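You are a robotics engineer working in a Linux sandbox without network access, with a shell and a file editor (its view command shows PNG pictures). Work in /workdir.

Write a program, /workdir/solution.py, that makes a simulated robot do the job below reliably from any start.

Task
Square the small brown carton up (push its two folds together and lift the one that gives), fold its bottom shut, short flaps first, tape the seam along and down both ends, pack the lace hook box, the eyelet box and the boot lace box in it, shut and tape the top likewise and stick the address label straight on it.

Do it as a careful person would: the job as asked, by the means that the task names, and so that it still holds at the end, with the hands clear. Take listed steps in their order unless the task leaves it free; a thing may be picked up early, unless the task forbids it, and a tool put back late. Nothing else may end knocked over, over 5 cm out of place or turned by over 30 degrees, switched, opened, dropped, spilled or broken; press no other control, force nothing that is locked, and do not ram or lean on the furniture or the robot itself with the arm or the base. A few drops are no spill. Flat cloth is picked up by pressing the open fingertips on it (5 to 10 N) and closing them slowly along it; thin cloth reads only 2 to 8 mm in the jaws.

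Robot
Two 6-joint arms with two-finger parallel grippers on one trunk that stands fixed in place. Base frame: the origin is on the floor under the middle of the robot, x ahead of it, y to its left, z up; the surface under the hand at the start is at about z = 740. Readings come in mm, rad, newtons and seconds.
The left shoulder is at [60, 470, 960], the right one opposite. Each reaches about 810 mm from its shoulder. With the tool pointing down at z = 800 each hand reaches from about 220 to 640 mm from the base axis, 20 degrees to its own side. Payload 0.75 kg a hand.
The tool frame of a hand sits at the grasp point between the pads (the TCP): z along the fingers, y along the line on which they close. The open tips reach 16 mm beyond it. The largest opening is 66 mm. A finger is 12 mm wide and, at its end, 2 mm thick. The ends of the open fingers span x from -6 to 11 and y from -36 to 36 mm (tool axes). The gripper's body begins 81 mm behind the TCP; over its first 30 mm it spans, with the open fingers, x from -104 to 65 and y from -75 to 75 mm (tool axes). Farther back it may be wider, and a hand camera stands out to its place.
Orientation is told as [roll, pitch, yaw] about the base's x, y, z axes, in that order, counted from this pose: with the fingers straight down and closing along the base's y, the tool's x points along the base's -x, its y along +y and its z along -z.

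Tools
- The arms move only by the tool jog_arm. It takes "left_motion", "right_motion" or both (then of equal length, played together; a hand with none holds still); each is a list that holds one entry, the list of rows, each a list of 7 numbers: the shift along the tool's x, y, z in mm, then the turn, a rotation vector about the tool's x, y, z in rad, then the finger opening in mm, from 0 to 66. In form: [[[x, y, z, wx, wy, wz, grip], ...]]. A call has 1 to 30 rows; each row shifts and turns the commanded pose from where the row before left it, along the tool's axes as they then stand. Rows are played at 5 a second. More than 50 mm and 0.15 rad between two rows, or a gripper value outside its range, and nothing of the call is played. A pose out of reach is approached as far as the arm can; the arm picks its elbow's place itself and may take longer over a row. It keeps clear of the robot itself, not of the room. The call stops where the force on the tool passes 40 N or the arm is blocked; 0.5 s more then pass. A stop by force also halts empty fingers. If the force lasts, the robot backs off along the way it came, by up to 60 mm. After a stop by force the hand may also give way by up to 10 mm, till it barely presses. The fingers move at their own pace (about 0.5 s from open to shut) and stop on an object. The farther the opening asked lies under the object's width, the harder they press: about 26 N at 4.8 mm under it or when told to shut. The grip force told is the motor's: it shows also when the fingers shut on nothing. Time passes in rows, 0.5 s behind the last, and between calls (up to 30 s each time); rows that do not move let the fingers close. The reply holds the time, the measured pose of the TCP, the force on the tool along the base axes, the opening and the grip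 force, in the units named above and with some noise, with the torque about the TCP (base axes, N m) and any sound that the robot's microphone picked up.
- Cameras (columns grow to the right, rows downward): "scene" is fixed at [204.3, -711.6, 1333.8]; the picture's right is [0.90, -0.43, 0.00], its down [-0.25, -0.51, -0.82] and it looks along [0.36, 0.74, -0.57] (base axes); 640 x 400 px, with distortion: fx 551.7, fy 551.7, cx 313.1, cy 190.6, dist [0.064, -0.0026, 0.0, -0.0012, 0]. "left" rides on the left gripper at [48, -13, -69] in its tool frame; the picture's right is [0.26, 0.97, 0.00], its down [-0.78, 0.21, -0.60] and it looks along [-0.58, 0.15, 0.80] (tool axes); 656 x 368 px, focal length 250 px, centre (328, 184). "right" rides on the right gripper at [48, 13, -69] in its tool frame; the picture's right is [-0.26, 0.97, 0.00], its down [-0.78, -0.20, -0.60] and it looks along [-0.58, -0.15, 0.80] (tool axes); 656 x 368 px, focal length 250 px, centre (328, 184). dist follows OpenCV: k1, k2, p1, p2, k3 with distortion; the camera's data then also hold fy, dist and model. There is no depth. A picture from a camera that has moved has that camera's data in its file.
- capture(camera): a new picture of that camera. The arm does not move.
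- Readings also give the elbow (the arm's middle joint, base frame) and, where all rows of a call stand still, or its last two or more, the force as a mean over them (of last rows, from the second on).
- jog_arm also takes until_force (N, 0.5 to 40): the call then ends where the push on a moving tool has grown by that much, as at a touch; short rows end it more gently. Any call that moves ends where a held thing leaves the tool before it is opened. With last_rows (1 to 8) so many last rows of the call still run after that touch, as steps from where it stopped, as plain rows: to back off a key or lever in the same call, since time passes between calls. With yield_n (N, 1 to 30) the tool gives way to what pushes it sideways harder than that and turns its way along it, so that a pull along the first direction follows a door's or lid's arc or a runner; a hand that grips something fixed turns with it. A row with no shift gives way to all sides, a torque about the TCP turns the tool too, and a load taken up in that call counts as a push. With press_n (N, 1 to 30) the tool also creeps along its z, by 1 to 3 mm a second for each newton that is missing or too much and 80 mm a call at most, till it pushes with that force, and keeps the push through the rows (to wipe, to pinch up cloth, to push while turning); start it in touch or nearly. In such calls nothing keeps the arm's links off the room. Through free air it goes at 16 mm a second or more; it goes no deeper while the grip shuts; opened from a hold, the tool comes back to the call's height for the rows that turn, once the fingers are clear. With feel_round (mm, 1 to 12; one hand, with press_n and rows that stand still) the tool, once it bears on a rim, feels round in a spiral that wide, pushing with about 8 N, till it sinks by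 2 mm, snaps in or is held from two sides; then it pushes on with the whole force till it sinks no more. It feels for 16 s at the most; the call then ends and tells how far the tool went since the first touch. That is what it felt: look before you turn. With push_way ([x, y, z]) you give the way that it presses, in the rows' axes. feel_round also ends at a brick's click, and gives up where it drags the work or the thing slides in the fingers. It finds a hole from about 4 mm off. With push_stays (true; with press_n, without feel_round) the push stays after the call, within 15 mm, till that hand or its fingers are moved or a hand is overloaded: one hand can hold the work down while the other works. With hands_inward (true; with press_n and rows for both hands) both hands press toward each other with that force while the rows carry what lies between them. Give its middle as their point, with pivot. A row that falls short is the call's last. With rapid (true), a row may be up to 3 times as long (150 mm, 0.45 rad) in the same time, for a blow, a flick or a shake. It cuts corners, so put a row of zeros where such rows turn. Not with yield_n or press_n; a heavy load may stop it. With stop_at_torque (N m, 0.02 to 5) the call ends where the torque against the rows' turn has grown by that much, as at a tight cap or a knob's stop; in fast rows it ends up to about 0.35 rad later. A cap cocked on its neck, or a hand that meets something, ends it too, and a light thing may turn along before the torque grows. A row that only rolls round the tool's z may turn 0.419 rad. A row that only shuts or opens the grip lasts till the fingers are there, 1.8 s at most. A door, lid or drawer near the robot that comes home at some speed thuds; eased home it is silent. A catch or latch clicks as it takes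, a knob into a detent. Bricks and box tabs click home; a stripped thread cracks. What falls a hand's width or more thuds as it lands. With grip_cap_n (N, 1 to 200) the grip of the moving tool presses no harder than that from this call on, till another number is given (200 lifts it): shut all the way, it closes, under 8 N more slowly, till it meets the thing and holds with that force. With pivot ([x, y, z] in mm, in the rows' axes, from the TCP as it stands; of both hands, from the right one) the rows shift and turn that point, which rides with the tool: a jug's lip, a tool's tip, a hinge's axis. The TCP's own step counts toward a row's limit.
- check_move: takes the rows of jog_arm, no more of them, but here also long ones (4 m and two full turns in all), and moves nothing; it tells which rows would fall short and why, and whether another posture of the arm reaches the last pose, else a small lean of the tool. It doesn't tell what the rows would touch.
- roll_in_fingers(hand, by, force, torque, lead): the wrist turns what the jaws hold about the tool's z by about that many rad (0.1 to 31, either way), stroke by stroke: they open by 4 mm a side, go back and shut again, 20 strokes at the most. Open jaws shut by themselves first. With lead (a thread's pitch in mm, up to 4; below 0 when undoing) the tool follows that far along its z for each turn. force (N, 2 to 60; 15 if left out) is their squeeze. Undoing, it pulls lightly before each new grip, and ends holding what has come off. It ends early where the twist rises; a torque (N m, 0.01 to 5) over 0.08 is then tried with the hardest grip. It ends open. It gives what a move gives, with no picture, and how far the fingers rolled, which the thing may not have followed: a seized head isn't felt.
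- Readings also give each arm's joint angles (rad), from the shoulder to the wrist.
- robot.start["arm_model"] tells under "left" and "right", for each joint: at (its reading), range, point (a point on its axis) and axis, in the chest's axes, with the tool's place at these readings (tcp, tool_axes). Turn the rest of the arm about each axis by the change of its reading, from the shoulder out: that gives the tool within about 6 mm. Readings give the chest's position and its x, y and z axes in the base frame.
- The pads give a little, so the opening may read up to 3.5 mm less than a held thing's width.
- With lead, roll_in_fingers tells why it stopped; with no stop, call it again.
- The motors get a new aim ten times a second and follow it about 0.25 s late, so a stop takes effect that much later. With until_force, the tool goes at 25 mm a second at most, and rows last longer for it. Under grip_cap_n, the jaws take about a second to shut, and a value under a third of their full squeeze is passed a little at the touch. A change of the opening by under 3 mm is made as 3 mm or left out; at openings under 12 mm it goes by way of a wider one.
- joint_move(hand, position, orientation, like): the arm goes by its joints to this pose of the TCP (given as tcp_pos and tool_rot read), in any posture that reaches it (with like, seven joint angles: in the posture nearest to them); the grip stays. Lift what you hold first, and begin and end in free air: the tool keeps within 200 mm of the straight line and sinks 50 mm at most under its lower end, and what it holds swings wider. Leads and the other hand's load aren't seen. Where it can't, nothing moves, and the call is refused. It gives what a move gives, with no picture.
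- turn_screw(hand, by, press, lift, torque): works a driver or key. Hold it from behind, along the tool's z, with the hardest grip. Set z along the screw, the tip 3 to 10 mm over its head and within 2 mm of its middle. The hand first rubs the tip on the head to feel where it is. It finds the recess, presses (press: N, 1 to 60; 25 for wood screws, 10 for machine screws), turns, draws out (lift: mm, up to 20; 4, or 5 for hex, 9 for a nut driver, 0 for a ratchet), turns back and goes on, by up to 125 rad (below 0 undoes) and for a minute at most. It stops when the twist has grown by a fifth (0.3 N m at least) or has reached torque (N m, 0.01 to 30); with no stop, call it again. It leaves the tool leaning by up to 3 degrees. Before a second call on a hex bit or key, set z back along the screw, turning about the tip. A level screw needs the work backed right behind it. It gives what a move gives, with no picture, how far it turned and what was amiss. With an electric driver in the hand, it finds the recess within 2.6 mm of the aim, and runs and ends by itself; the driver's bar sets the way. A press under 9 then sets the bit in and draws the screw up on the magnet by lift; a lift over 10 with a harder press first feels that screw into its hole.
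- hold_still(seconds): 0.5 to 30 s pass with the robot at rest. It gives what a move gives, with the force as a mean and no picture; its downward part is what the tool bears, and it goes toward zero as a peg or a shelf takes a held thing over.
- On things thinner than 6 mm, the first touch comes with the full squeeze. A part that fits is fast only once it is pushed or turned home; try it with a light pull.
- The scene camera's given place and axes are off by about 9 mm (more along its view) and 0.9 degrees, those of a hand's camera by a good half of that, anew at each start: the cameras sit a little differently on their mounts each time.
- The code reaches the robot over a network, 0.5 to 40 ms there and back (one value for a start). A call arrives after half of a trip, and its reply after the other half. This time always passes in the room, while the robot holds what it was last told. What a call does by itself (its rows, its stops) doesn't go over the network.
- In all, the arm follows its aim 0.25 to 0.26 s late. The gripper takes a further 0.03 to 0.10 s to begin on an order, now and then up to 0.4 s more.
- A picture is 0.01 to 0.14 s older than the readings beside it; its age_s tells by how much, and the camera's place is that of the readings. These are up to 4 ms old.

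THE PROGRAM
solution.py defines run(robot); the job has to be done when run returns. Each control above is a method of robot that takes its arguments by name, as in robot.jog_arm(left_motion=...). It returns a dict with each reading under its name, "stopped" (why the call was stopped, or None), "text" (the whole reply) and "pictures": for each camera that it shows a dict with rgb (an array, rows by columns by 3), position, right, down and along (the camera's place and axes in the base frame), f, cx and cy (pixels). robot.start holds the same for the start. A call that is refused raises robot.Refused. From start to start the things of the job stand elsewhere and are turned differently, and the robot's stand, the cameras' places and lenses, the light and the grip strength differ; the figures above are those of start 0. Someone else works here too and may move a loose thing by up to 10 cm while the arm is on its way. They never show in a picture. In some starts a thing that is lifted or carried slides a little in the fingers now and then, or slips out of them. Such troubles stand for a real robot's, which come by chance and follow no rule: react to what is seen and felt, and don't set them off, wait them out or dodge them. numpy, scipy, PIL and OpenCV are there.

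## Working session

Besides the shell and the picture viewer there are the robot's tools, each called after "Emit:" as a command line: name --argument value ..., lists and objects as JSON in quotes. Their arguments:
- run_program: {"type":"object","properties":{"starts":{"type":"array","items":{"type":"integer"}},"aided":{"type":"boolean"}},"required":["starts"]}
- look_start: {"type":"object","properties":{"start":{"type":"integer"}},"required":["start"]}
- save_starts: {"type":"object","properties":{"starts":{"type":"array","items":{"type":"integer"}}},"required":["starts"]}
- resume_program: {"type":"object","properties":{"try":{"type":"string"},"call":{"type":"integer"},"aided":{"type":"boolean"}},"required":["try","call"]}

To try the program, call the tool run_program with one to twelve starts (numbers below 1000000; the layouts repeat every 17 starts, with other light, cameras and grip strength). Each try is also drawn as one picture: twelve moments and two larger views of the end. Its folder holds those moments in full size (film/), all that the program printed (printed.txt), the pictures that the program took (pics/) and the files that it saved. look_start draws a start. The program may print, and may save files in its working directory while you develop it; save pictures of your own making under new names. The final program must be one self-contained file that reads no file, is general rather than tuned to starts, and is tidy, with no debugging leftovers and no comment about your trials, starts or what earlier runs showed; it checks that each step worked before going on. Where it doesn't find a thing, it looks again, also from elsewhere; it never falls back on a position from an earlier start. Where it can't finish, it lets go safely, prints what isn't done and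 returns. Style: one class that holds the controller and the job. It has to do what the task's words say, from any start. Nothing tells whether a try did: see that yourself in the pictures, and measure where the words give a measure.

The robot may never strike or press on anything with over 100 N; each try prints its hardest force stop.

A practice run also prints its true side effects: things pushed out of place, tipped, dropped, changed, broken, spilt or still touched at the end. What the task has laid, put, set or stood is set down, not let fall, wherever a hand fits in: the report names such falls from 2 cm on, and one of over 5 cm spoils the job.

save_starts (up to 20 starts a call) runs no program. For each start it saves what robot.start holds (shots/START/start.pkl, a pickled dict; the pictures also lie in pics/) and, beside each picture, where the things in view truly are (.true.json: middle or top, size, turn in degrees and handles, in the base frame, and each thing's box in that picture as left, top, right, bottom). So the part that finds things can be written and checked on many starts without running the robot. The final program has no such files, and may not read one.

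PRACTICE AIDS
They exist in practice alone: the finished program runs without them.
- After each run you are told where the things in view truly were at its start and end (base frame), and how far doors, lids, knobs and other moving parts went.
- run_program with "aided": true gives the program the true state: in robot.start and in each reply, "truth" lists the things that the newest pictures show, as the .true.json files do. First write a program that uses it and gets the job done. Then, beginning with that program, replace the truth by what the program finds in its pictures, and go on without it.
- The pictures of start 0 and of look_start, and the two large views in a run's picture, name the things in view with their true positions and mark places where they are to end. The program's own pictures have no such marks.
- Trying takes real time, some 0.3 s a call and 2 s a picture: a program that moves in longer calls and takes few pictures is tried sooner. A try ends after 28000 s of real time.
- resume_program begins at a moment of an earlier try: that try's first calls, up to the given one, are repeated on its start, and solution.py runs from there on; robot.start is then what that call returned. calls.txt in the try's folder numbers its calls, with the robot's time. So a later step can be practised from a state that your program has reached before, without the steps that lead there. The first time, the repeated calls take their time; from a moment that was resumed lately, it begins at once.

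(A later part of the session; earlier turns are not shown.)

```bash
cd /workdir && cat src/10_head.py src/20_motion.py
```

```text
"""Square up, shut, tape, fill and label the small brown carton.

Lengths are in mm and forces in N. Joint angles are in rad, all other angles in degrees. A pose is a tuple
(position, axes) or (position, axes, force that the tool is to exert), in the base frame.
"""
from contextlib import contextmanager, suppress
from functools import partial
from itertools import product
from types import SimpleNamespace as Record

import cv2
import numpy as np
from scipy.ndimage import map_coordinates
from scipy.optimize import least_squares
from scipy.spatial.transform import Rotation

X, Y, Z = np.eye(3)
UPRIGHT = np.c_[X, Z, -Y]
TABLE = 740.0

# The arms: shoulder, upper arm, forearm and hand, with six joints each.
SIDE = {'left': -1, 'right': 1}
UPPER_ARM, ELBOW_OFFSET, FOREARM, HAND = np.hypot(300, 60), np.arctan2(60, 300), 300.0, 200.0
JOINT_LOW = np.array([-3.054, -1.815, 0.035, -3.054, -1.8326, -3.054])
JOINT_HIGH = np.array([3.054, 1.2217, 3.1067, 3.054, 2.199, 3.054])
JOINT_STEP = np.array([0.08, 0.08, 0.08, 0.13, 0.13, 0.14])
STIFFNESS = np.array([280, 240, 350, 55, 120, 14.0])  # N m per rad
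FRICTION = np.array([3.3, 9, 8, 4.4, 5, 3.4]) / 1000  # rad by which a moving joint trails
SAG = np.array([0, 2.8, 1.4, 8, 2.5, 0]) / 1000  # rad per N m of the arm's own weight
DOWN = np.diag([-1.0, 1, -1])
FINGERTIP = np.array([3, 0, 17.0])

# Spheres (x, y, z, radius) in tool axes that cover a finger and the rest of the hand.
FINGER_SPHERES = np.array([[3, 2, 12, 6], [2, 4, 0, 9], [1, 6, -15, 13], [0, 6, -32, 19], [0, 6, -52, 25]], float)
HAND_SPHERES = np.array([[0, y, -85, 21] for y in (-58, -30, 0, 30, 58)] + [
    [54, 12, -82, 16], [54, -12, -82, 16], [32, 0, -98, 19], [-55, 0, -118, 25], [-92, 8, -119, 29],
    [-92, -8, -119, 29], [-10, 0, -120, 35], [-10, 0, -157, 35]], float)

# Places (middle, half size) that the arms keep out of: table, own base and mast, leaflet and wall.
ROOM = [((400, 0, TABLE - 200), (900, 1500, 200)), ((-40, 0, 650), (200, 900, 192)), ((-200, 0, 1200), (220, 200, 600)),
        ((820, -190, 900), (200, 230, 200)), ((920, 0, 1000), (200, 1500, 600))]

# Colours as (log red/green, log blue/green), counted from those of the green mat.
COLOURS = {'mat': [(0, 0)], 'card': [(0.42, -0.175)], 'white': [(0.21, 0.16)], 'red': [(1.15, 0.03)],
           'amber': [(0.54, -0.45), (0.66, -0.75)], 'yellow': [(0.44, -1.15), (0.42, -0.75)], 'green': [(-0.32, -0.36)],
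           'blue': [(-0.12, 0.58)], 'cloth': [(0.85, -0.3)]}

# The carton's half length, half width and half height between its creases, its flaps and its card.
LONG, SHORT, HIGH, FLAP, CARD = 100.0, 70.0, 50.5, 70.0, 3.5
GOODS = {'lace hook box': ('blue', (80, 50, 35)), 'eyelet box': ('yellow', (70, 50, 32)),
         'boot lace box': ('green', (115, 44, 30))}
# Where the carton is best worked on (x, y, yaw), and how far it may be placed off that.
FOLDING_SPOT, BOTTOM_SPOT, TOP_SPOT, TURNED_YAW = (350, -185, 92), (369, -180, 35), (364, -180, 53), 25
SHIFTS = sorted((np.hypot(x, y) / 12 + abs(yaw) / 4, (x, y, yaw))
                for x, y, yaw in product(range(-120, 121, 10), range(-120, 121, 10), (0, 4, -4, 8, -8)))
RIGHTMOST_SPOT, BOARD_SHIFT = (370, -200, 43), 38
BOARD, LABEL, FEEDER = (140, 250, 9), (114, 76, 0.4), (118, 120, 75)

# Where the goods go in the carton (see by_carton), their lean on the way in, and the grasp's dip and offset.
STOWAGE = {'lace hook box': Record(along=-32, across=17, depth=94.5, lean=10, grasp=(66, 20)),
           'eyelet box': Record(along=33, across=19, depth=94.5, lean=-10, grasp=(66, 18)),
           'boot lace box': Record(along=0, across=0, depth=60.5, lean=0, grasp=(76, 22))}
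LABEL_GRASPS = list(product((40, 30, 48, 0, 15), (20, 28), (90, -90)))

# How each hand folds a flap: which one, the hand's dip at first and at last, its rolls, and how far aside it is.
SHORT_PUSHERS = {'right': (3, (35, 42), (180, 0), 0), 'left': (1, (35, 42), (0, 180), 0)}
LONG_PUSHERS = {'right': (0, (45, 55), (180, 0), 10), 'left': (2, (38, 36), (0,), 35)}

# How a short flap is creased: the opening, and the leading fingertip's place inside and above the flap's crease.
CREASING = [(12, -34, 53), (21, 4, 56), (36, 26, 49), (51, 42, 35), (66, 52, 17), (66, 53, -31)]

# Ways to set the hands at the lying carton, in order of liking.
STOPS = [*product((0, 15, -15, 30, -30), (46, 50, 54), (90, -90)), (45, 46, -90), (-45, 46, 90)]
ROLLS = [(90,), (-90,)]
CLAMP_ROLLS = 0, -12, -24, 30, 55
RAISINGS = [(heading, dip, early) for heading, dip in product((0, 20, -20, 35), (12, 20, 27)) for early in (0.3, 0.8)]

# The tape gun in its own axes: x from handle to nose, z along the axle of the roll.
GUN_ROLL, GUN_ROLLER, GUN_GRIP = np.array([33.5, 7, 0]), np.array([141.5, -50.5, 0]), np.array([-71, -17.5, -3])
GUN_WEIGHT, GUN_DROOP = 4.9, 5.5
GUN_PUSH, GUN_TWIST = 8, 7  # a firm push of the roller on a wall, and how far that twists the gun in the fingers
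FAR_STARTS = (78, -45), (75, -45), (72, -45), (69, -36)  # the gun's pitch, and the roller's height from the top
NEAR_PITCHES = 38, 40, 41.5
WALL = LONG + CARD + 12  # from the carton's middle to the roller's axle, with the roller on an end wall


# ---------------------------------------------------------------------------------------------------- geometry

def unit(v):
    return np.asarray(v, float) / np.linalg.norm(v)


def level(azimuth):
    """The level direction at this angle from x."""
    return np.array([np.cos(np.radians(azimuth)), np.sin(np.radians(azimuth)), 0])


def bearing(v):
    return np.degrees(np.arctan2(v[1], v[0]))


def wrap(angle, period=360):
    return (angle + period / 2) % period - period / 2


def blend(a, b, angle):
    """The direction a, turned by the angle toward b."""
    return a * np.cos(np.radians(angle)) + b * np.sin(np.radians(angle))


def spin(axis, rad):
    """Rotations about base axis 0, 1 or 2, for one angle or an array of them."""
    i, j = (axis + 1) % 3, (axis + 2) % 3
    m = np.zeros(np.shape(rad) + (3, 3))
    m[..., axis, axis] = 1
    m[..., i, i] = m[..., j, j] = np.cos(rad)
    m[..., j, i], m[..., i, j] = np.sin(rad), -np.sin(rad)
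    return m


def turn(vector):
    """The rotation with this rotation vector."""
    return Rotation.from_rotvec(np.radians(vector)).as_matrix()


def yawed(angle):
    return spin(2, np.radians(angle))


def rotvec(axes):
    return Rotation.from_matrix(axes).as_rotvec()


def frame(z, x):
    """Tool axes with this z, and with x as near to the given direction as can be."""
    y = unit(np.cross(z, x))
    return np.c_[np.cross(y, unit(z)), y, unit(z)]


def pointing(azimuth, dip, roll=0):
    """Tool axes that point this way and this far under level; at roll 0 the hand's camera is underneath."""
    return yawed(azimuth) @ spin(1, np.radians(dip - 90)) @ DOWN @ yawed(roll)


def tip_at(point, axes, tip=FINGERTIP):
    """The pose that puts a point of the tool at a point of the room."""
    return point - axes @ tip, axes


def shifted(pose, by):
    return (pose[0] + by, *pose[1:])


def relative(place, pose):
    """A pose, told in the axes of a place."""
    return place[1].T @ (pose[0] - place[0]), place[1].T @ pose[1]


def absolute(place, pose):
    """A pose that is told in the axes of a place, told in the base frame."""
    return place[0] + place[1] @ pose[0], place[1] @ pose[1]


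def between(a, b, step=25, twist=7):
    """Poses on the straight way from a to b, without a."""
    w = rotvec(b[1] @ a[1].T)
    n = int(max(np.linalg.norm(b[0] - a[0]) / step, np.degrees(np.linalg.norm(w)) / twist)) + 1
    return divide(a, b, n)


def divide(a, b, n):
    t = np.arange(1, n + 1)[:, None] / n
    return list(zip(a[0] + (b[0] - a[0]) * t, Rotation.from_rotvec(rotvec(b[1] @ a[1].T) * t).as_matrix() @ a[1]))


# -------------------------------------------------------------------------------------------------- kinematics

def other(hand):
    return 'left' if hand == 'right' else 'right'


def shoulder(hand):
    return np.array([60, -470.0 * SIDE[hand], 960])


def chain(hand, q):
    """Where the links are at joint angles q (one set or many)."""
    s, q = SIDE[hand], np.asarray(q).T
    waist = spin(2, s * q[0])
    fore = waist @ spin(1, q[1] + q[2])
    rolled = fore @ spin(2, s * q[3])
    axes = rolled @ spin(1, q[4]) @ spin(2, s * q[5])
    elbow = shoulder(hand) + UPPER_ARM * (waist @ spin(1, q[1] + ELBOW_OFFSET))[..., 2]
    wrist = elbow + FOREARM * fore[..., 2]
    hinges = [s * waist[..., 2], waist[..., 1], waist[..., 1], s * fore[..., 2], rolled[..., 1], s * axes[..., 2]]
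    return Record(tcp=wrist + HAND * axes[..., 2], axes=axes, elbow=elbow, wrist=wrist, hinges=np.array(hinges))


def forward(hand, q):
    links = chain(hand, q)
    return links.tcp, links.axes


def jacobian(hand, q, point=None):
    """How each joint shifts a point that rides on the tool, and turns the tool."""
    links = chain(hand, q)
    pivots = np.array([shoulder(hand)] * 2 + [links.elbow] + [links.wrist] * 3)
    return np.c_[np.cross(links.hinges, (links.tcp if point is None else point) - pivots), links.hinges].T


def inverse(hand, poses, bend):
    """Joint angles along the poses, with the wrist bent to this side (1 or -1); NaN where they are too far."""
    s, axes = SIDE[hand], np.array([pose[1] for pose in poses])
    d = np.array([pose[0] for pose in poses]) - HAND * axes[..., 2] - shoulder(hand)
    cosine = ((d ** 2).sum(1) - UPPER_ARM ** 2 - FOREARM ** 2) / (2 * UPPER_ARM * FOREARM)
    elbow = np.arccos(np.where(np.abs(cosine) <= 1, cosine, np.nan))
    waist = np.arctan2(d[:, 1], d[:, 0])
    upper = (np.arctan2(np.hypot(d[:, 0], d[:, 1]), d[:, 2])
             - np.arctan2(FOREARM * np.sin(elbow), UPPER_ARM + FOREARM * np.cos(elbow)))
    m = (spin(2, waist) @ spin(1, upper + elbow)).transpose(0, 2, 1) @ axes
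    first = np.unwrap(np.arctan2(bend * m[:, 1, 2], bend * m[:, 0, 2]))
    last = np.unwrap(np.arctan2(bend * m[:, 2, 1], -bend * m[:, 2, 0]))
    return np.c_[s * waist, upper - ELBOW_OFFSET, elbow + ELBOW_OFFSET, s * first,
                 bend * np.arccos(np.clip(m[:, 2, 2], -1, 1)), s * last]


def joint_line(a, b):
    """Small joint steps from a to b."""
    return np.linspace(a, b, int(np.abs((b - a) / JOINT_STEP).max()) + 2)[1:]


def give(hand, q, sense, loads):
    """How far beyond q to aim the soft joints, for friction in this sense, weight, and loads (point, force)."""
    links = chain(hand, q)

    def torque(point, force):
        return jacobian(hand, q, point)[:3].T @ force / 1000

    weight = torque(links.wrist + links.axes @ [-15, 0, 90], 9 * Z)
    weight[:3] += torque((links.elbow + links.wrist) / 2, 9 * Z)[:3]
    weight[:2] += torque((links.elbow + shoulder(hand)) / 2, 8 * Z)[:2]
    friction = FRICTION + [0, 0.0013 * abs(weight[1]), 0, 0, 0, 0]
    load = sum(torque(links.tcp + links.axes @ point, force) for point, force in loads)
    return sense * friction + weight * SAG + load / STIFFNESS


# ------------------------------------------------------------------------- shapes: lists of convex sets of points

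CORNERS = np.array(list(product((0, 1), repeat=3)), float)


def brick(low, high):
    return low + CORNERS * np.subtract(high, low)


def block(size, shift=0):
    """A box that stands on the origin, or this far along x from it."""
    return brick((shift - size[0] / 2, -size[1] / 2, 0), (shift + size[0] / 2, size[1] / 2, size[2]))


def drum(middle, radius, low, high):
    return np.array([middle + radius * level(a) + Z * z for a in range(0, 360, 15) for z in (low, high)])


def placed(parts, origin, axes):
    return [origin + part @ axes.T for part in parts]


def dots(parts):
    """Points spread over the edges and faces of the parts."""
    points = np.vstack([(part[:, None] * t + part * (1 - t)).reshape(-1, 3) for part in parts for t in (0.25, 0.5)])
    return points[np.unique(np.round(points / 12) @ [1e6, 1e3, 1], return_index=True)[1]]


def gaps(points, boxes):
    """The distance from each point to the nearest box (middles, half sizes, axes); below 0 inside one."""
    middles, halves, axes = boxes
    beyond = np.abs(points[..., None, :, :] @ axes - middles[:, None] @ axes) - halves[:, None]
    return (np.linalg.norm(np.maximum(beyond, 0), axis=-1) + np.minimum(beyond.max(-1), 0)).min(-2)


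def tube(skew, upper, lower):
    """The carton about its middle, long sides along x; flaps are listed from the -y side, anticlockwise."""
    corners = [X * LONG * a + level(skew) * SHORT * b for a, b in ((-1, -1), (1, -1), (1, 1), (-1, 1), (-1, -1))]
    parts = []
    for i, (a, b) in enumerate(zip(corners, corners[1:])):
        along, high = unit(b - a), HIGH - CARD * (i % 2)
        out = np.cross(along, Z)
        parts.append(a - Z * high + CORNERS @ [b - a, out * CARD, Z * 2 * high])
        for up, angle in ((Z, min(upper[i], 90)), (-Z, lower[i])):
            edges = [b - a - 3 * along, blend(up, -out, angle) * FLAP, blend(out, up, angle) * CARD]
            parts.append(a + 1.5 * along + up * high + CORNERS @ edges)
    return parts


def lying_carton(at):
    """at: x, y and yaw of the wall on the table, and the angle to which the carton is open."""
    angle = np.clip(at[3], 0, 135)
    middle = np.r_[at[:2], TABLE + CARD] + blend(level(at[2]), Z, angle) * SHORT
    return placed(tube(angle, [0] * 4, [0] * 4), middle, yawed(at[2]) @ UPRIGHT)


def upturned_carton(at):
    """at: x, y, yaw, the angle of the corners, and the angles of the four flaps on top; it stands on the others."""
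    return placed(tube(at[3], at[4:8], [0] * 4), np.r_[at[:2], TABLE + FLAP + HIGH], yawed(at[2]))


def upright_carton(at):
    return placed(tube(at[3], at[4:8], [90] * 4), np.r_[at[:2], TABLE + CARD + HIGH - 1], yawed(at[2]))


def resting(parts):
    """The shape of a rigid thing that stands level; at: x, y, yaw, z."""
    return lambda at: placed(parts, np.r_[at[:2], at[3]], yawed(at[2]))


GUN_GRASP = GUN_GRIP, pointing(0, 35 - GUN_DROOP)
GUN_BODY = [brick((-153.5, -27.5, -16), (-26, -10, 14)), drum(GUN_ROLL, 52.5, -24, 24),
            brick((-40, -63, -29), (153, 0, 27))]


class Slipped(RuntimeError):
    """What the fingers held has left them."""


class CartonPacker:
    """The controller of both arms, the cameras, and the job."""

    def __init__(self, robot):
        self.robot, self.reply, self.heard = robot, robot.start, ''
        self.random = np.random.default_rng(0)
        self.things, self.mat_colour, self.nominal = {}, {}, {}
        self.gun_home, self.caught, self.torn = None, False, False
        self.mount = {camera: np.zeros(6) for camera in ('scene', *SIDE)}
        self.arm = {hand: Record(offset=np.zeros(6), grip=66.0, tip=FINGERTIP, held=None, loads=[],
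                                 spheres=np.zeros((0, 4))) for hand in SIDE}
        for hand in SIDE:
            self.resync(hand)

    # ------------------------------------------------------------------------------------------------ readings

    def call(self, control, **arguments):
        self.reply = getattr(self.robot, control)(**arguments)
< truncated lines 344-388 >
...l, and give the joint angles to command for it."""
        arm = self.arm[hand]
        arm.sense, arm.goal = np.clip(arm.sense + (q - arm.goal) / 0.004, -1, 1), q
        return q - arm.offset + arm.bias + give(hand, q, arm.sense, [(arm.tip, arm.push)] + arm.loads)

    def anchor(self, hand, q):
        """Go to q by an absolute move, after which the commanded pose is known exactly."""
        arm = self.arm[hand]
        arm.bias = np.zeros(6)
        command = self.order(hand, q)
        arm.command, arm.adrift = forward(hand, command), False
        try:
            self.call('joint_move', hand=hand, position=arm.command[0].tolist(), like=np.insert(command, 2, 0).tolist(),
                      orientation=Rotation.from_matrix(arm.command[1] @ DOWN).as_euler('xyz').tolist())
        except self.robot.Refused:
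            return self.resync(hand)
        self.heed([hand])

    def heed(self, hands):
        """Break off if the last move of these hands did not run to its end."""
        stopped, text = self.reply['stopped'], self.reply['text']
        if stopped or 'out of reach' in text:
            for hand in SIDE if 'measured one' in text else hands:
                self.resync(hand)
            cause = stopped or 'out of reach'
            raise (Slipped if 'left the tool' in cause else RuntimeError)(f'the move was stopped ({cause})')

    def follow(self, paths, pushes=None):
        """Play equally long joint paths, with the force that each tool is to exert at each step."""
        rows = {hand: [] for hand in paths}
        for i in range(len(next(iter(paths.values())))):
            ends = {}
            for hand, path in paths.items():
                if pushes:
                    self.arm[hand].push = pushes[hand][i]
                ends[hand] = forward(hand, self.order(hand, path[i]))
            count = max(len(between(self.arm[hand].command, end, 48, 8.3)) for hand, end in ends.items())
            for hand, end in ends.items():
                arm = self.arm[hand]
                for p, axes in divide(arm.command, end, count):
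                    back = arm.command[1].T
                    rows[hand].append(np.r_[back @ (p - arm.command[0]), rotvec(back @ axes), arm.grip].tolist())
                    arm.command = p, axes
        for first in range(0, len(rows[hand]), 30):
            self.call('jog_arm', **{hand + '_motion': [rows[hand][first:first + 30]] for hand in rows})
            self.heed(rows)

    def play(self, **poses):
        """Pass through equally long lists of poses."""
        paths = {}
        for hand, way in poses.items():
            now = self.arm[hand].goal
            paths[hand] = path = inverse(hand, way, np.sign(now[4]))
            if not (self.reserve(hand, path).min() > 0 and np.abs(np.diff([now, *path], axis=0)).max() < 0.9):
                raise RuntimeError(f'the {hand} arm cannot reach its place')
        self.follow(paths, {hand: [pose[2] if len(pose) > 2 else np.zeros(3) for pose in way]
                            for hand, way in poses.items()})

    def move(self, step=25, rows=1, **targets):
        """Go straight to the poses, by at most this step a row, and change the push evenly on the way."""
        count = max(rows, *(len(between(self.aim(hand), pose, step)) for hand, pose in targets.items()))
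        ways = {}
        for hand, pose in targets.items():
            pushes = np.linspace(self.arm[hand].push, pose[2] if len(pose) > 2 else np.zeros(3), count + 1)[1:]
            ways[hand] = [(*at, push) for at, push in zip(divide(self.aim(hand), pose, count), pushes)]
        self.play(**ways)

    def nudge(self, hand, by, step=25):
        self.move(step, **{hand: shifted(self.aim(hand), by)})

    def settle(self, *hands, within=1.5):
        """In free air: trim the command till the joints are at their goal."""
        for _ in range(3):
            errors = {hand: self.arm[hand].goal - self.joints(hand) for hand in hands}
            off = [hand for hand in hands if np.linalg.norm(self.miss(hand)) > within or np.abs(errors[hand]).max() > 0.012]
            if not off:
                return
            for hand in off:
                arm, error = self.arm[hand], errors[hand]
                large = np.abs(error) > within / 1000
                arm.bias = np.clip(arm.bias + 0.8 * error * large, -0.05, 0.05)
                arm.sense = np.where(large, arm.sense + 0.7 * (np.sign(error) - arm.sense), arm.sense)
            self.follow({hand: [self.arm[hand].goal] for hand in off})

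    def set_down(self, hand, rest, above=20):
        """From this far above a pose, lower the hand till its load stands, or a little below the pose."""
        self.move(15, **{hand: shifted(rest, above * Z)})
        self.settle(hand)
        for height in range(above - 8, -6, -4):
            self.move(4, **{hand: shifted(rest, height * Z)})
            if self.miss(hand)[2] > 5:
                return self.move(4, **{hand: shifted(rest, (height + 3) * Z)})

    def fingers(self, hand, opening):
        """Open or shut the fingers, and give the width at which they end."""
        self.arm[hand].grip = float(opening)
        with suppress(Slipped):
            self.follow({hand: [self.arm[hand].goal] * 7})
        return self.width(hand)

    def wait(self, seconds):
        return self.call('hold_still', seconds=seconds)

    # ------------------------------------------------------------------------------------------------ planning

    def spheres(self, hand, path, opening):
        """Middles and radii of spheres that cover the arm (the first ten), its hand and its load along a path."""
        links = chain(hand, path)
        finger = FINGER_SPHERES + [0, opening / 2, 0, 0]
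        local = np.vstack([finger, finger * [1, -1, 1, 1], HAND_SPHERES, self.arm[hand].spheres])
        upper = [shoulder(hand) + (links.elbow - shoulder(hand)) * t for t in (0, 0.33, 0.66, 1)]
        fore = [links.elbow + (links.wrist - links.elbow) * t for t in (0.2, 0.4, 0.55, 0.7, 0.85, 1)]
        carried = links.tcp[:, None] + local[:, :3] @ links.axes.transpose(0, 2, 1)
        return np.concatenate([np.stack(upper + fore, 1), carried], 1), np.r_[62, [42] * 3, [35] * 6, local[:, 3]]

    def obstacles(self, ignore=()):
        """Upright boxes (middles, half sizes, axes) round the room's fixtures and the parts of all known things."""
        boxes = [(middle, half, np.eye(3)) for middle, half in ROOM['table' in ignore:]]
        for name, thing in self.things.items():
            if name not in ignore:
                axes = yawed(thing.at[2])
                for part in (thing.bulk or thing.shape)(thing.at):
                    low, high = (part @ axes).min(0), (part @ axes).max(0)
                    boxes.append((axes @ (low + high) / 2, (high - low) / 2, axes))
        arms = {hand: self.spheres(hand, arm.goal[None], arm.grip) for hand, arm in self.arm.items()
                if hand not in ignore}
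        return Record(boxes=[np.array(column) for column in zip(*boxes)], arms=arms)

    def reserve(self, hand, path):
        """At each step of a path, by how much the joint that is nearest to a limit could still turn."""
        readings = path - self.arm[hand].offset
        return np.minimum(readings - JOINT_LOW, JOINT_HIGH - readings).min(1)

    def room(self, hand, path, obstacles, opening=None):
        """The clearance at each step of a joint path; nearness to a joint's limit counts as want of room."""
        points, radii = self.spheres(hand, path, self.arm[hand].grip if opening is None else opening)
        rooms = [(gaps(points[:, 2:], obstacles.boxes) - radii[2:]).min(1)]

        def apart(a, a_radii, b, b_radii):
            return (np.linalg.norm(a[:, :, None] - b[:, None], axis=3) - a_radii[:, None] - b_radii).min((1, 2))

        rooms += [apart(points, radii, *arm) for name, arm in obstacles.arms.items() if name != hand]
        rooms.append(apart(points[:, 10:], radii[10:], points[:, :7], radii[:7]))
        rooms.append(300 * self.reserve(hand, path) - 8)
        stretch = np.linalg.norm(points[:, 9] - shoulder(hand), axis=1)
        rooms += [stretch - 125, 2 * (602 - stretch)]
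        return np.nan_to_num(np.min(rooms, 0), nan=-1000)

    def leeway(self, parts, *ignore, fixtures=True):
        """How far the parts keep from all things but those named, the room's fixtures and the table's edge."""
        points, boxes = dots(parts), self.obstacles((*ignore, *SIDE)).boxes
        room = gaps(points, [column[1 if fixtures else len(ROOM):] for column in boxes]).min()
        return min(room, points[:, 0].min() - 185) if fixtures else room

    @contextmanager
    def supposing(self, name, at):
        """Plan as if a thing were at another place."""
        thing = self.things[name]
        before, thing.at = thing.at, at
        try:
            yield
        finally:
            thing.at = before

    def choose(self, hand, options, ignore=(), opening=None, enough=12):
        """Of (choice, poses) in order of liking, the first that has room all along, else the roomiest.

        Gives the choice, the joint angles for its first pose, and its least room.
        """
        obstacles, best = self.obstacles(ignore), Record(room=-np.inf, choice=None)
        for choice, poses in options:
            way = poses[:1] + [pose for a, b in zip(poses, poses[1:]) for pose in between(a, b)]
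            paths = [inverse(hand, way, bend) for bend in (1, -1)]
            for path in sorted(paths, key=lambda path: np.abs(path[:, [3, 5]]).max(0).sum()):
                if self.reserve(hand, path).min() > 0:
                    room = min(self.room(hand, path, obstacles, opening).min(), 200 * np.abs(path[:, 4]).min() - 25)
                    if room > best.room + 2:
                        best = Record(choice=choice, start=path[0], end=path[-1], room=room)
                    if best.room >= enough:
                        return best
        return best

    def prepare(self, hand, options, ignore=(), opening=None, enough=12):
        """Choose among the options and go to the first pose of the chosen one."""
        best = self.choose(hand, options, ignore, opening, enough)
        if best.room < -3:
            raise RuntimeError(f'there is no room for the {hand} hand')
        self.travel(hand, best.start, opening)
        return best.choice

    def route(self, hand, goal, opening, first=0, margin=18):
        """A joint path to the goal that keeps clear of everything: straight, or by way of random detours."""
        start, obstacles = self.arm[hand].goal, self.obstacles()
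        ends = self.room(hand, np.array([start, goal]), obstacles, opening)
        found = []
        for attempt in range(first, 900):
            if found and (attempt == 1 or attempt > 60):
                break
            vias = self.detour(hand, start, goal, attempt)
            path = np.vstack([joint_line(a, b) for a, b in zip([start] + vias, vias + [goal])])
            if (found and len(path) >= len(found[-1])) or (first and not vias):
                continue
            steps = np.arange(len(path))
            need = np.minimum(margin - attempt / 70, np.minimum(ends[0] + steps, ends[1] + steps[::-1]) - 1)
            if (self.room(hand, path, obstacles, opening) >= need).all():
                found.append(path)
        if not found:
            raise RuntimeError(f'there is no free way for the {hand} arm')
        return found[-1]

    def detour(self, hand, start, goal, attempt):
        """Via points for a route: none at first, then above its ends and off its middle, ever farther."""
        if attempt == 0:
            return []
        scale, vias = min(1.0, 0.3 + attempt / 200), []
        for q in (start, goal):
            lift = (Z + self.random.normal(0, 0.4, 3)) * self.random.uniform(0, 220) * scale
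            vias.append(inverse(hand, [shifted(forward(hand, q), lift)], np.sign(q[4]))[0])
        middle = (vias[0] + vias[1]) / 2 + scale * self.random.normal([0, -0.3, 0, 0, 0, 0], [0.3, 0.4, 0.4, 1, 1, 1])
        return [via for via in (vias[0], middle, vias[1]) if self.random.random() < 0.6 and np.isfinite(via).all()]

    def travel(self, hand, goal, opening=None):
        """Go to these joint angles round all that is in the way, and set the fingers meanwhile."""
        arm = self.arm[hand]
        for attempt in range(4):
            path = self.route(hand, goal, max(arm.grip, opening or 0), attempt)
            arm.bias, arm.push = np.zeros(6), np.zeros(3)
            try:
                if arm.adrift and self.room(hand, arm.goal[None], self.obstacles())[0] > 15:
                    self.anchor(hand, path[0])
                arm.grip = arm.grip if opening is None else float(opening)
                self.sweep(hand, np.vstack([path, goal]))
            except RuntimeError as trouble:
                if 'out of reach' not in str(trouble):
                    raise
            if np.abs(self.joints(hand) - goal).max() < 0.2 and not (attempt == 0 and arm.adrift):
                return
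            self.resync(hand)
        raise RuntimeError(f'the {hand} arm did not get to its place')

    def sweep(self, hand, path):
        """Follow a joint path; where the wrist is nearly straight, rows are ambiguous, so go by the joints there."""
        straight = np.abs(np.r_[self.arm[hand].goal[4], path[:, 4]] - self.arm[hand].offset[4]) < 0.25
        straight = straight[1:] | straight[:-1]
        for part in np.split(np.arange(len(path)), np.flatnonzero(np.diff(straight)) + 1):
            if straight[part[0]]:
                for i in part[::-5][::-1]:
                    self.anchor(hand, path[i])
            else:
                self.follow({hand: path[part]})

    def withdraw(self, hand, distance=110):
        """Draw the hand away from what it is at, by the roomiest straight way."""
        pose, obstacles, bend = self.aim(hand), self.obstacles(), np.sign(self.arm[hand].goal[4])
        ways = [divide(pose, shifted(pose, distance * unit(up * Z - back * pose[1][:, 2])), 6)
                for up, back in ((1, 0), (1, 1), (0, 1))]
        rooms = [np.minimum(self.room(hand, inverse(hand, way, bend), obstacles), 20).sum() for way in ways]
        self.play(**{hand: ways[np.argmax(rooms)]})

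    def park(self, hand):
        """Take a hand out of the way, high up on its own side and out of the scene camera's line of sight."""
        spots = np.array([[waist, lean, elbow, 0, 1.2, 0] for waist in (0, -0.4, -0.8)
                          for lean, elbow in ((-0.45, 1.9), (-1.0, 2.4))])
        sight = np.linspace(self.nominal['scene'][0], (400, -150, 820), 20)
        off_sight = np.linalg.norm(self.spheres(hand, spots, 66)[0][:, 3:, None] - sight, axis=3).min((1, 2))
        merit = np.minimum(off_sight, 170) + 10 * np.minimum(self.room(hand, spots, self.obstacles()), 30)
        self.travel(hand, spots[merit.argmax()])
```

```bash
cd /workdir && sed -n 1,72p src/20_motion.py
```

```text
class Slipped(RuntimeError):
    """What the fingers held has left them."""


class CartonPacker:
    """The controller of both arms, the cameras, and the job."""

    def __init__(self, robot):
        self.robot, self.reply, self.heard = robot, robot.start, ''
        self.random = np.random.default_rng(0)
        self.things, self.mat_colour, self.nominal = {}, {}, {}
        self.gun_home, self.caught, self.torn = None, False, False
        self.mount = {camera: np.zeros(6) for camera in ('scene', *SIDE)}
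        self.arm = {hand: Record(offset=np.zeros(6), grip=66.0, tip=FINGERTIP, held=None, loads=[],
                                 spheres=np.zeros((0, 4))) for hand in SIDE}
        for hand in SIDE:
            self.resync(hand)

    # ------------------------------------------------------------------------------------------------ readings

    def call(self, control, **arguments):
        self.reply = getattr(self.robot, control)(**arguments)
        self.heard += ' '.join(line for line in self.reply['text'].split('\n') if 'heard' in line)
        return self.reply

    def read_pose(self, hand):
        axes = Rotation.from_euler('xyz', self.reply[hand + '_tool_rot']).as_matrix() @ DOWN
        return np.array(self.reply[hand + '_tcp_pos']), axes

    def read_joints(self, hand, pose=None):
        """The joint readings, sharpened by the tool's pose, which is told more finely."""
        q = np.delete(self.reply[hand + '_joint angles'], 2)
        (p, axes), (read_p, read_axes) = forward(hand, q), pose or self.read_pose(hand)
        weight = 1 / np.repeat([0.15, 0.0005], 3)
        error = np.r_[read_p - p, rotvec(read_axes @ axes.T)] * weight
        system = np.vstack([jacobian(hand, q) * weight[:, None], np.eye(6) / 0.002])
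        return q + np.linalg.lstsq(system, np.r_[error, np.zeros(6)], rcond=None)[0]

    def joints(self, hand):
        return self.read_joints(hand) + self.arm[hand].offset

    def pose(self, hand):
        """Where the tool truly is."""
        return forward(hand, self.joints(hand))

    def aim(self, hand):
        """Where the tool is meant to be."""
        return forward(hand, self.arm[hand].goal)

    def miss(self, hand):
        """The way from where the fingertips are meant to be to where they are."""
        (p, axes), (aim, aim_axes) = self.pose(hand), self.aim(hand)
        return p - aim + (axes - aim_axes) @ self.arm[hand].tip

    def width(self, hand):
        return self.reply[hand + '_width']

    # -------------------------------------------------------------------------------------------------- motion

    def resync(self, hand):
        """Go on from where the arm is, as the robot does after a stop."""
        arm = self.arm[hand]
        arm.command, arm.goal, arm.adrift = self.read_pose(hand), self.joints(hand), True
        arm.sense, arm.bias, arm.push = np.zeros(6), np.zeros(6), np.zeros(3)

    def order(self, hand, q):
        """Take q as the arm's goal, and give the joint angles to command for it."""
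        arm = self.arm[hand]
        arm.sense, arm.goal = np.clip(arm.sense + (q - arm.goal) / 0.004, -1, 1), q
        return q - arm.offset + arm.bias + give(hand, q, arm.sense, [(arm.tip, arm.push)] + arm.loads)
```

```bash
cd /workdir && cat src/30_vision.py src/40_survey.py
```

```text
    # -------------------------------------------------------------------------------------------------- pictures

    def snap(self, camera):
        """A new picture, freed of distortion and of the camera's colour cast."""
        picture = self.robot.capture(camera=camera)['pictures'][camera]
        rgb = picture['rgb']
        place = picture['position'], np.c_[picture['right'], picture['down'], picture['along']]
        view = Record(camera=camera, f=picture['f'], centre=np.array([picture['cx'], picture['cy']]), scores={},
                      weight=1.0 if camera in SIDE else 0.35)
        if 'dist' in picture:
            matrix = np.array([[view.f, 0, picture['cx']], [0, picture['fy'], picture['cy']], [0, 0, 1]])
            rgb = cv2.undistort(rgb, matrix, np.array(picture['dist']), None, matrix * [1, view.f / picture['fy'], 1])
        if camera in SIDE:
            p, axes = self.read_pose(camera)
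            point, turned = self.nominal.setdefault(camera, (axes.T @ (place[0] - p), axes.T @ place[1]))
            view.q = self.read_joints(camera, tip_at(place[0], place[1] @ turned.T, point))
        self.nominal.setdefault(camera, place)
        smooth = cv2.GaussianBlur(rgb.astype(np.float32), (0, 0), 0.8) + 4
        view.chroma, view.bright = np.log(smooth[..., [0, 2]] / smooth[..., [1]]), smooth.max(2)
        mat = (view.chroma[..., 0] < -0.1) & (view.chroma[..., 1] < 0.05) & (view.bright > 60) & (view.bright < 250)
        known = self.mat_colour.setdefault(camera, [])
        view.white = 1.2 * np.median(view.bright[mat]) if mat.mean() > 0.03 else 190
        if mat.mean() > 0.03:
            known.append(np.median(view.chroma[mat], 0))
        view.chroma -= np.median(known, 0) if known else (-0.25, -0.2)
        return view

    def lens(self, view):
        """Where the camera truly was, and its axes."""
        mount, (p, axes) = self.mount[view.camera], self.nominal[view.camera]
        p, axes = p + mount[:3], turn(mount[3:]) @ axes
        if view.camera == 'scene':
            return p, axes
        tcp, tool = forward(view.camera, view.q + self.arm[view.camera].offset)
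        return tcp + tool @ p, tool @ axes

    @staticmethod
    def project(view, lens, points):
        local = (points - lens[0]) @ lens[1]
        return view.centre + view.f * local[..., :2] / np.maximum(local[..., 2:], 1)

    @staticmethod
    def evidence(view, colours):
        """For each pixel: 1 where it has one of the colours, -1 where it has not, 0 where the dark robot may be."""
        if colours not in view.scores:
            away = {name: np.min([np.hypot(view.chroma[..., 0] - a, view.chroma[..., 1] - b) for a, b in shades], 0)
                    for name, shades in COLOURS.items()}
            light, score = view.bright / view.white, -1

            def nearness(names):
                own, rest = ([away[name] for name in away if (name in names) == wanted] for wanted in (True, False))
                return np.clip((np.min(rest, 0) - np.min(own, 0)) / 0.25, -1, 1)

            grey = nearness({'white'})
            if set(colours) - {'white'}:
                score = nearness(set(colours) - {'white'}) * np.clip((view.bright - 32) / 22, 0, 1)
                score *= np.where(grey > 0, np.clip(10 * light - 4.5, 0, 1), 1)
            if 'white' in colours:
                score = np.maximum(score, np.minimum(grey, np.clip((light - 0.92) / 0.2, -(len(colours) == 1), 1)))
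            view.scores[colours] = score.astype(np.float32)
        return view.scores[colours]

    def outlines(self, view, lens, parts):
        """The outline of each part in the picture, and each of its corners as a mix of the part's points."""
        found = []
        for part in parts:
            depth, mix = (part - lens[0]) @ lens[1][:, 2] - 12, np.eye(len(part))
            if depth.min() < 0:
                i, j = np.nonzero((depth[:, None] >= 0) & (depth < 0))
                t = (depth[i] / (depth[i] - depth[j]))[:, None]
                mix = np.vstack([mix[depth >= 0], mix[i] * (1 - t) + mix[j] * t])
            pixels = self.project(view, lens, mix @ part).astype(np.float32)
            hull = cv2.convexHull(pixels, returnPoints=False)[:, 0] if len(mix) else []
            found.append((pixels[hull], mix[hull]))
        return found

    @staticmethod
    def silhouette(view, outlines):
        mask = np.zeros(view.bright.shape, np.uint8)
        for pixels, _ in outlines:
            if len(pixels):
                cv2.fillConvexPoly(mask, np.round(pixels * 8).astype(np.int32), 1, shift=3)
        return mask

    def share(self, views, colours, parts):
        """Of the pixels in which the parts should show, the share that has the colours."""
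        scores = np.concatenate([self.evidence(view, colours)[self.silhouette(
            view, self.outlines(view, self.lens(view), parts)) > 0] for view in views])
        return (scores > 0.3).sum() / max(20, (np.abs(scores) > 0.3).sum())

    def edges(self, view, colours, parts, reach):
        """Pair points on the silhouette's rim with the picture's edges within this many pixels of them."""
        lens, points = self.lens(view), np.vstack(parts)
        outlines, first, mixes, normals = self.outlines(view, lens, parts), 0, [np.zeros((0, len(points)))], [[0, 0]]
        for part, (pixels, mix) in zip(parts, outlines):
            for i in range(len(pixels)):
                side = pixels[i] - pixels[i - 1]
                count = int(min(np.hypot(*side) / 5 + 0.6, 70))
                t = (np.arange(count)[:, None] + 0.5) / max(count, 1)
                mixes.append(np.zeros((count, len(points))))
                mixes[-1][:, first:first + len(part)] = mix[i - 1] * (1 - t) + mix[i] * t
                normals += [np.array([side[1], -side[0]]) / (np.hypot(*side) + 1e-9)] * count
            first += len(part)
        mix, normal = np.vstack(mixes), np.reshape(normals[1:], (-1, 2))
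        pixel = self.project(view, lens, mix @ points)
        rim = map_coordinates(self.silhouette(view, outlines), (pixel + 1.8 * normal).T[::-1], order=0, cval=1) == 0
        mix, normal, pixel = mix[rim], normal[rim], pixel[rim]
        offsets = np.arange(-reach - 3, reach + 3.1, 0.5)
        line = pixel[:, None] + normal[:, None] * offsets[:, None]
        profile = map_coordinates(self.evidence(view, colours), line.T[::-1], order=1).T
        window = np.lib.stride_tricks.sliding_window_view(profile, 13, axis=1)
        inner, outer = window[..., :5].mean(2), window[..., 8:].mean(2)
        fall = np.minimum(inner, -outer)
        best = (fall - 0.25 * np.abs(offsets[6:-6]) / reach - 0.3 * np.abs(window[..., 6])).argmax(1)
        each = np.arange(len(best))
        good = fall[each, best] > 0.4
        crossing = offsets[6 + best] + 0.25 * np.clip(window[each, best, 2:11].sum(1), -4, 4)
        middle = window[:, window.shape[1] // 2]
        in_sight = good | (np.minimum(np.abs(middle[:, 1]), np.abs(middle[:, 11])) > 0.5)
        return Record(view=view, mix=mix[good], normal=normal[good], in_sight=in_sight.sum(),
                      level=((pixel * normal).sum(1) + crossing)[good])

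    def slips(self, edges, parts):
        """By how many pixels the rim of the parts lies off each edge."""
        pixels = self.project(edges.view, self.lens(edges.view), edges.mix @ np.vstack(parts))
        return (pixels * edges.normal).sum(1) - edges.level

    def align(self, views, colours, shape, guess, spread, reaches):
        """Fit a shape's parameters to the edges; gives them, and the share of the rim in sight that lies on one."""
        free, at = np.flatnonzero(spread), np.array(guess, float)
        scale = np.array(spread, float)[free]

        def residuals(values):
            at[free] = values
            parts = shape(at)
            slips = [self.slips(edges, parts) * edges.view.weight / max(1, reach / 5) for edges in paired]
            soft = np.concatenate(slips)
            return np.r_[np.sign(soft) * np.sqrt(np.log1p(soft ** 2)), 2 * (values - np.take(guess, free)) / scale]

        for reach in reaches:
            paired = [self.edges(view, colours, shape(at), reach) for view in views]
            at[free] = least_squares(residuals, at[free].copy(), x_scale=scale, diff_step=None, max_nfev=12).x
        close = sum((np.abs(self.slips(edges, shape(at))) < 2).sum() * edges.view.weight for edges in paired)
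        return at, close / max(25, sum(edges.in_sight * edges.view.weight for edges in paired))

    def climb(self, views, colours, shape, guess, spread):
        """Shift a shape's parameters step by step till it covers as much of its colours as it can."""
        lenses = [self.lens(view) for view in views]

        def cover(at):
            parts = shape(at)
            return sum(view.weight * float(np.vdot(self.evidence(view, colours), self.silhouette(
                view, self.outlines(view, lens, parts)))) for view, lens in zip(views, lenses))

        at, best = np.array(guess, float), cover(guess)
        for size in (1, 0.5, 0.25, 0.12, 0.06):
            for _ in range(8):
                before = best
                for i, sign in product(np.flatnonzero(spread), (1, -1)):
                    trial = at + np.eye(len(at))[i] * sign * size * spread[i]
                    value = cover(trial)
                    if value > best + 15 * size:
                        at, best = trial, value
                if best == before:
                    break
        return at

    def plan_view(self, views, colours, z):
        """The evidence as it falls on a level plane over the table, in cells of 5 mm; also the cells' places."""
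        cells = np.stack(np.meshgrid(np.arange(160, 720, 5.0), np.arange(-800, 520, 5.0), [z], indexing='ij'), 3)[:, :, 0]
        seen = np.array([map_coordinates(self.evidence(view, colours), self.project(
            view, self.lens(view), cells).T[::-1], order=1).T for view in views])
        return seen.sum(0) / np.maximum(np.abs(seen).sum(0), 1), cells

    def scan(self, views, thing):
        """Search the table for the place and yaw at which a thing that shows all the marking colours fits best."""
        z = min(np.vstack(thing.shape(thing.at))[:, 2].max() - 3, TABLE + 80)
        seen, cells = self.plan_view(views, thing.colours, z)
        marked = [np.maximum(self.plan_view(views, (mark,), z)[0], 0) for mark in thing.marks]
        best = -np.inf, thing.at
        for yaw in thing.yaws:
            inside = np.zeros((121, 121), np.uint8)
            for part in thing.shape(np.r_[0, 0, yaw, thing.at[3:]]):
                cv2.fillConvexPoly(inside, cv2.convexHull(np.round(part[:, 1::-1] / 5 + 60).astype(np.int32)), 1)
            near = cv2.dilate(inside, np.ones((7, 7), np.uint8))
            match = cv2.filter2D(seen, -1, 1.5 * inside - 0.5 * near, borderType=cv2.BORDER_CONSTANT)
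            for mark in marked:
                match *= np.minimum(1, cv2.filter2D(mark, -1, near / (0.15 * inside.sum())))
            if match.max() > best[0]:
                best = match.max(), np.r_[cells.reshape(-1, 3)[match.argmax(), :2], yaw, thing.at[3:]]
        return best[1]

    def measure(self, views, thing, guess):
        """Fit a thing to the views, starting from a guess; gives the fit and its support."""
        rough = np.maximum(self.climb(views, thing.colours, thing.shape, guess, thing.spread), thing.least)
        at, support = self.align(views, thing.colours, thing.shape, rough, thing.spread, (7, 4, 3))
        return np.maximum(at, thing.least), support

    def vantage(self, hand, target, azimuth, dip, distance, roll=0):
        """The pose from which the hand's camera sees the target in this direction, clear of the fingers."""
        axes = pointing(azimuth, dip, roll) @ spin(1, np.radians(14))
        return tip_at(target - distance * pointing(azimuth, dip)[:, 2], axes, np.array([48, 13 * SIDE[hand], -69]))

    def peek(self, hand, target, azimuth, dip, distance):
        """A picture of the target from as near to this direction and distance as the arm gets."""
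        changes = product((0, 15, -15, 35, -35, 60, -60, 90, -90), (0, 12, -12, 25, -25), (0, 40, -40, 90, 160),
                          (0, 30, -30, 70, -70))
        ranked = sorted(changes, key=lambda change: np.abs(change) @ [1, 1.2, 0.35, 0.5])
        self.prepare(hand, ((None, [self.vantage(hand, target, azimuth + a, dip + b, distance + c, roll)])
                            for a, b, c, roll in ranked), enough=20)
        return self.snap(hand)

    # ---------------------------------------------------------------------------------------------------- survey

    def calibration_poses(self, hand, count):
        """Joint angles, as different from each other as can be, at which the hand's camera sees the flat carton."""
        carton, obstacles, usable = self.things['carton'].at, self.obstacles(), []
        for _ in range(2500):
            target = np.r_[carton[:2], TABLE] + yawed(carton[2]) @ self.random.uniform([-70, -80, 0], [210, 80, 0])
            pose = self.vantage(hand, target, *self.random.uniform([-180, 35, 200, -180], [180, 90, 430, 180]))
            q = inverse(hand, [pose], self.random.choice([1, -1]))
            if np.isfinite(q).all() and abs(q[0, 4]) > 0.3 and self.room(hand, q, obstacles)[0] > 25:
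                usable.append(q[0])
        usable, chosen = np.array(usable), [self.arm[hand].goal]
        for _ in range(count):
            nearest = np.linalg.norm((usable[:, None] - chosen) * [2, 2, 2, 1, 1.5, 1], axis=2).min(1)
            chosen.append(usable[nearest.argmax()])
        for i in range(1, count):
            chosen[i:] = sorted(chosen[i:], key=lambda q: len(joint_line(chosen[i - 1], q)))
        return chosen[1:]

    def calibrate(self, views):
        """Find the joints' offsets and the cameras' mounts from views of the flat carton; gives the fit's support."""
        carton = self.things['carton']

        def shape(values):
            self.mount = dict(zip(self.mount, values[3:21].reshape(3, 6).copy()))
            for hand, offset in zip(SIDE, np.radians(values[21:]).reshape(2, 6)):
                arm = self.arm[hand]
                arm.goal, arm.offset = arm.goal + offset - arm.offset, offset
            return carton.shape(np.r_[values[:3], carton.at[3]])

        spread = [40, 40, 8] + [15, 15, 15, 1.5, 1.5, 1.5] + [12, 12, 12, 1, 1, 1] * 2 + [2, 1, 1, 5, 5, 5] * 2
        values, support = self.align(views, carton.colours, shape, np.r_[carton.at[:3], np.zeros(30)], spread,
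                                     (45, 30, 20, 12, 7, 4, 3))
        shape(values)
        carton.at[:3] = values[:3]
        return support

    def overview(self, hand, spread=0):
        """Pictures of a hand's half of the table, taken from a little elsewhere if a spread is given."""
        side, views = SIDE[hand], []
        for x, y in product((320, 490), [170 if hand == 'left' else -500]):
            target = np.r_[[x, y] + self.random.normal(0, spread, 2), TABLE + 30]
            views.append(self.peek(hand, target, side * self.random.normal(12, spread), 70, 370))
        return views

    def add(self, name, shape, at, marks=(), more=(), spread=(12, 12, 8, 0), yaws=range(-90, 90, 10), bulk=None):
        """Enter a thing: its shape, the parameters of that and their spread, its colours, and what it fills."""
        self.things[name] = Record(shape=shape, at=np.array(at, float), spread=spread, marks=marks, colours=marks + more,
                                   yaws=yaws, bulk=bulk, least=-np.inf)
        return self.things[name]

    def recognise(self, name, views, guess):
        """Fit a thing to the views from this guess on, and take the fit if they bear it out."""
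        thing = self.things[name]
        at, support = self.measure(views, thing, guess)
        if support > 0.45 and self.share(views, thing.colours, thing.shape(at)) > 0.6:
            thing.at = at
        return thing.at is at

    def find(self, name, views, hand):
        """Search the table for a thing; if these views do not show it well, look again from elsewhere."""
        for attempt in range(4):
            if self.recognise(name, views, self.scan(views, self.things[name])):
                return
            views = self.overview(hand, 40) + (self.overview(other(hand), 40) if attempt else [])
        raise RuntimeError(f'the {name} was not found')

    def refresh(self, name, views, hand):
        """Measure a thing anew, or search for it if it has gone; gives how far it is from where it was thought."""
        thing = self.things[name]
        before = thing.at
        if not self.recognise(name, views, before):
            self.find(name, views, hand)
        return np.linalg.norm(thing.at[:2] - before[:2]) + 1.5 * abs(wrap(thing.at[2] - before[2], 180))

    def inspect(self, name, *hands, dip=50, distance=380):
        """Measure a thing with these hands' cameras and the scene camera; gives the views."""
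        middle, views = np.vstack(self.things[name].shape(self.things[name].at)).mean(0), []
        for hand in hands:
            views.append(self.peek(hand, middle, bearing(middle - shoulder(hand)), dip, distance))
            self.park(hand)
        views.append(self.snap('scene'))
        self.refresh(name, views, hands[0])
        return views

    def reach_for(self, hand, name, way, choices, opening, ignore=()):
        """Go to the start of the best way to a thing, and again as long as it is then seen elsewhere; gives the way."""
        for _ in range(4):
            choice = self.prepare(hand, ((choice, way(*choice)) for choice in choices), (name, *ignore), opening)
            goal = self.arm[hand].goal
            if self.refresh(name, [self.snap(hand)], hand) < 15 and self.arm[hand].goal is goal:
                return way(*choice)
        raise RuntimeError(f'the {name} does not stay in its place')

    def survey(self):
        """Calibrate on the flat carton, then find everything else."""
        self.add('unknown', resting([block((520, 1400, 85))]), (450, -100, 0, TABLE))
        for camera in self.mount:
            self.snap(camera)
        for hand in SIDE:
            self.park(hand)
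        carton = self.add('carton', lying_carton, (400, 0, 0, 2), ('card',), ('amber',), yaws=range(-175, 0, 5))
        for _ in range(3):
            views = [self.snap('scene')]
            self.find('carton', views, 'right')
            for hand in SIDE:
                for q in self.calibration_poses(hand, 11):
                    with suppress(RuntimeError):
                        self.travel(hand, q)
                        views.append(self.snap(hand))
                self.park(hand)
            views.append(self.snap('scene'))
            before, after = (self.measure([view], carton, carton.at)[0] for view in (views[0], views[-1]))
            if np.abs(before - after).max() < 4 and self.calibrate(views[:-1]) > 0.7:
                break
        else:
            raise RuntimeError('the cameras could not be calibrated')
        left, right = self.overview('left') + views[-1:], self.overview('right') + views[-1:]
        for name, (colour, size) in GOODS.items():
            self.add(name, resting([block(size)]), (400, 0, 0, TABLE + BOARD[2]), (colour, 'white'))
            self.find(name, left, 'left')
        board = self.add('board', resting([block(BOARD)]), (400, 0, 0, TABLE), ('card',))
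        board.at = self.measure(left, board, np.r_[self.things['eyelet box'].at[:3], TABLE])[0]
        self.add('label', resting([block(LABEL)]), (400, 0, 0, TABLE + FEEDER[2]), ('white',),
                 bulk=resting([block(LABEL), block(FEEDER, 25) - Z * FEEDER[2]]))
        self.find('label', left, 'left')
        self.add('tape gun', resting(GUN_BODY[:2]), (400, 0, 0, TABLE + 29), ('red', 'amber'), ('cloth',),
                 yaws=range(-60, 61, 10), bulk=resting(GUN_BODY))
        self.find('tape gun', right, 'right')
        del self.things['unknown']
```

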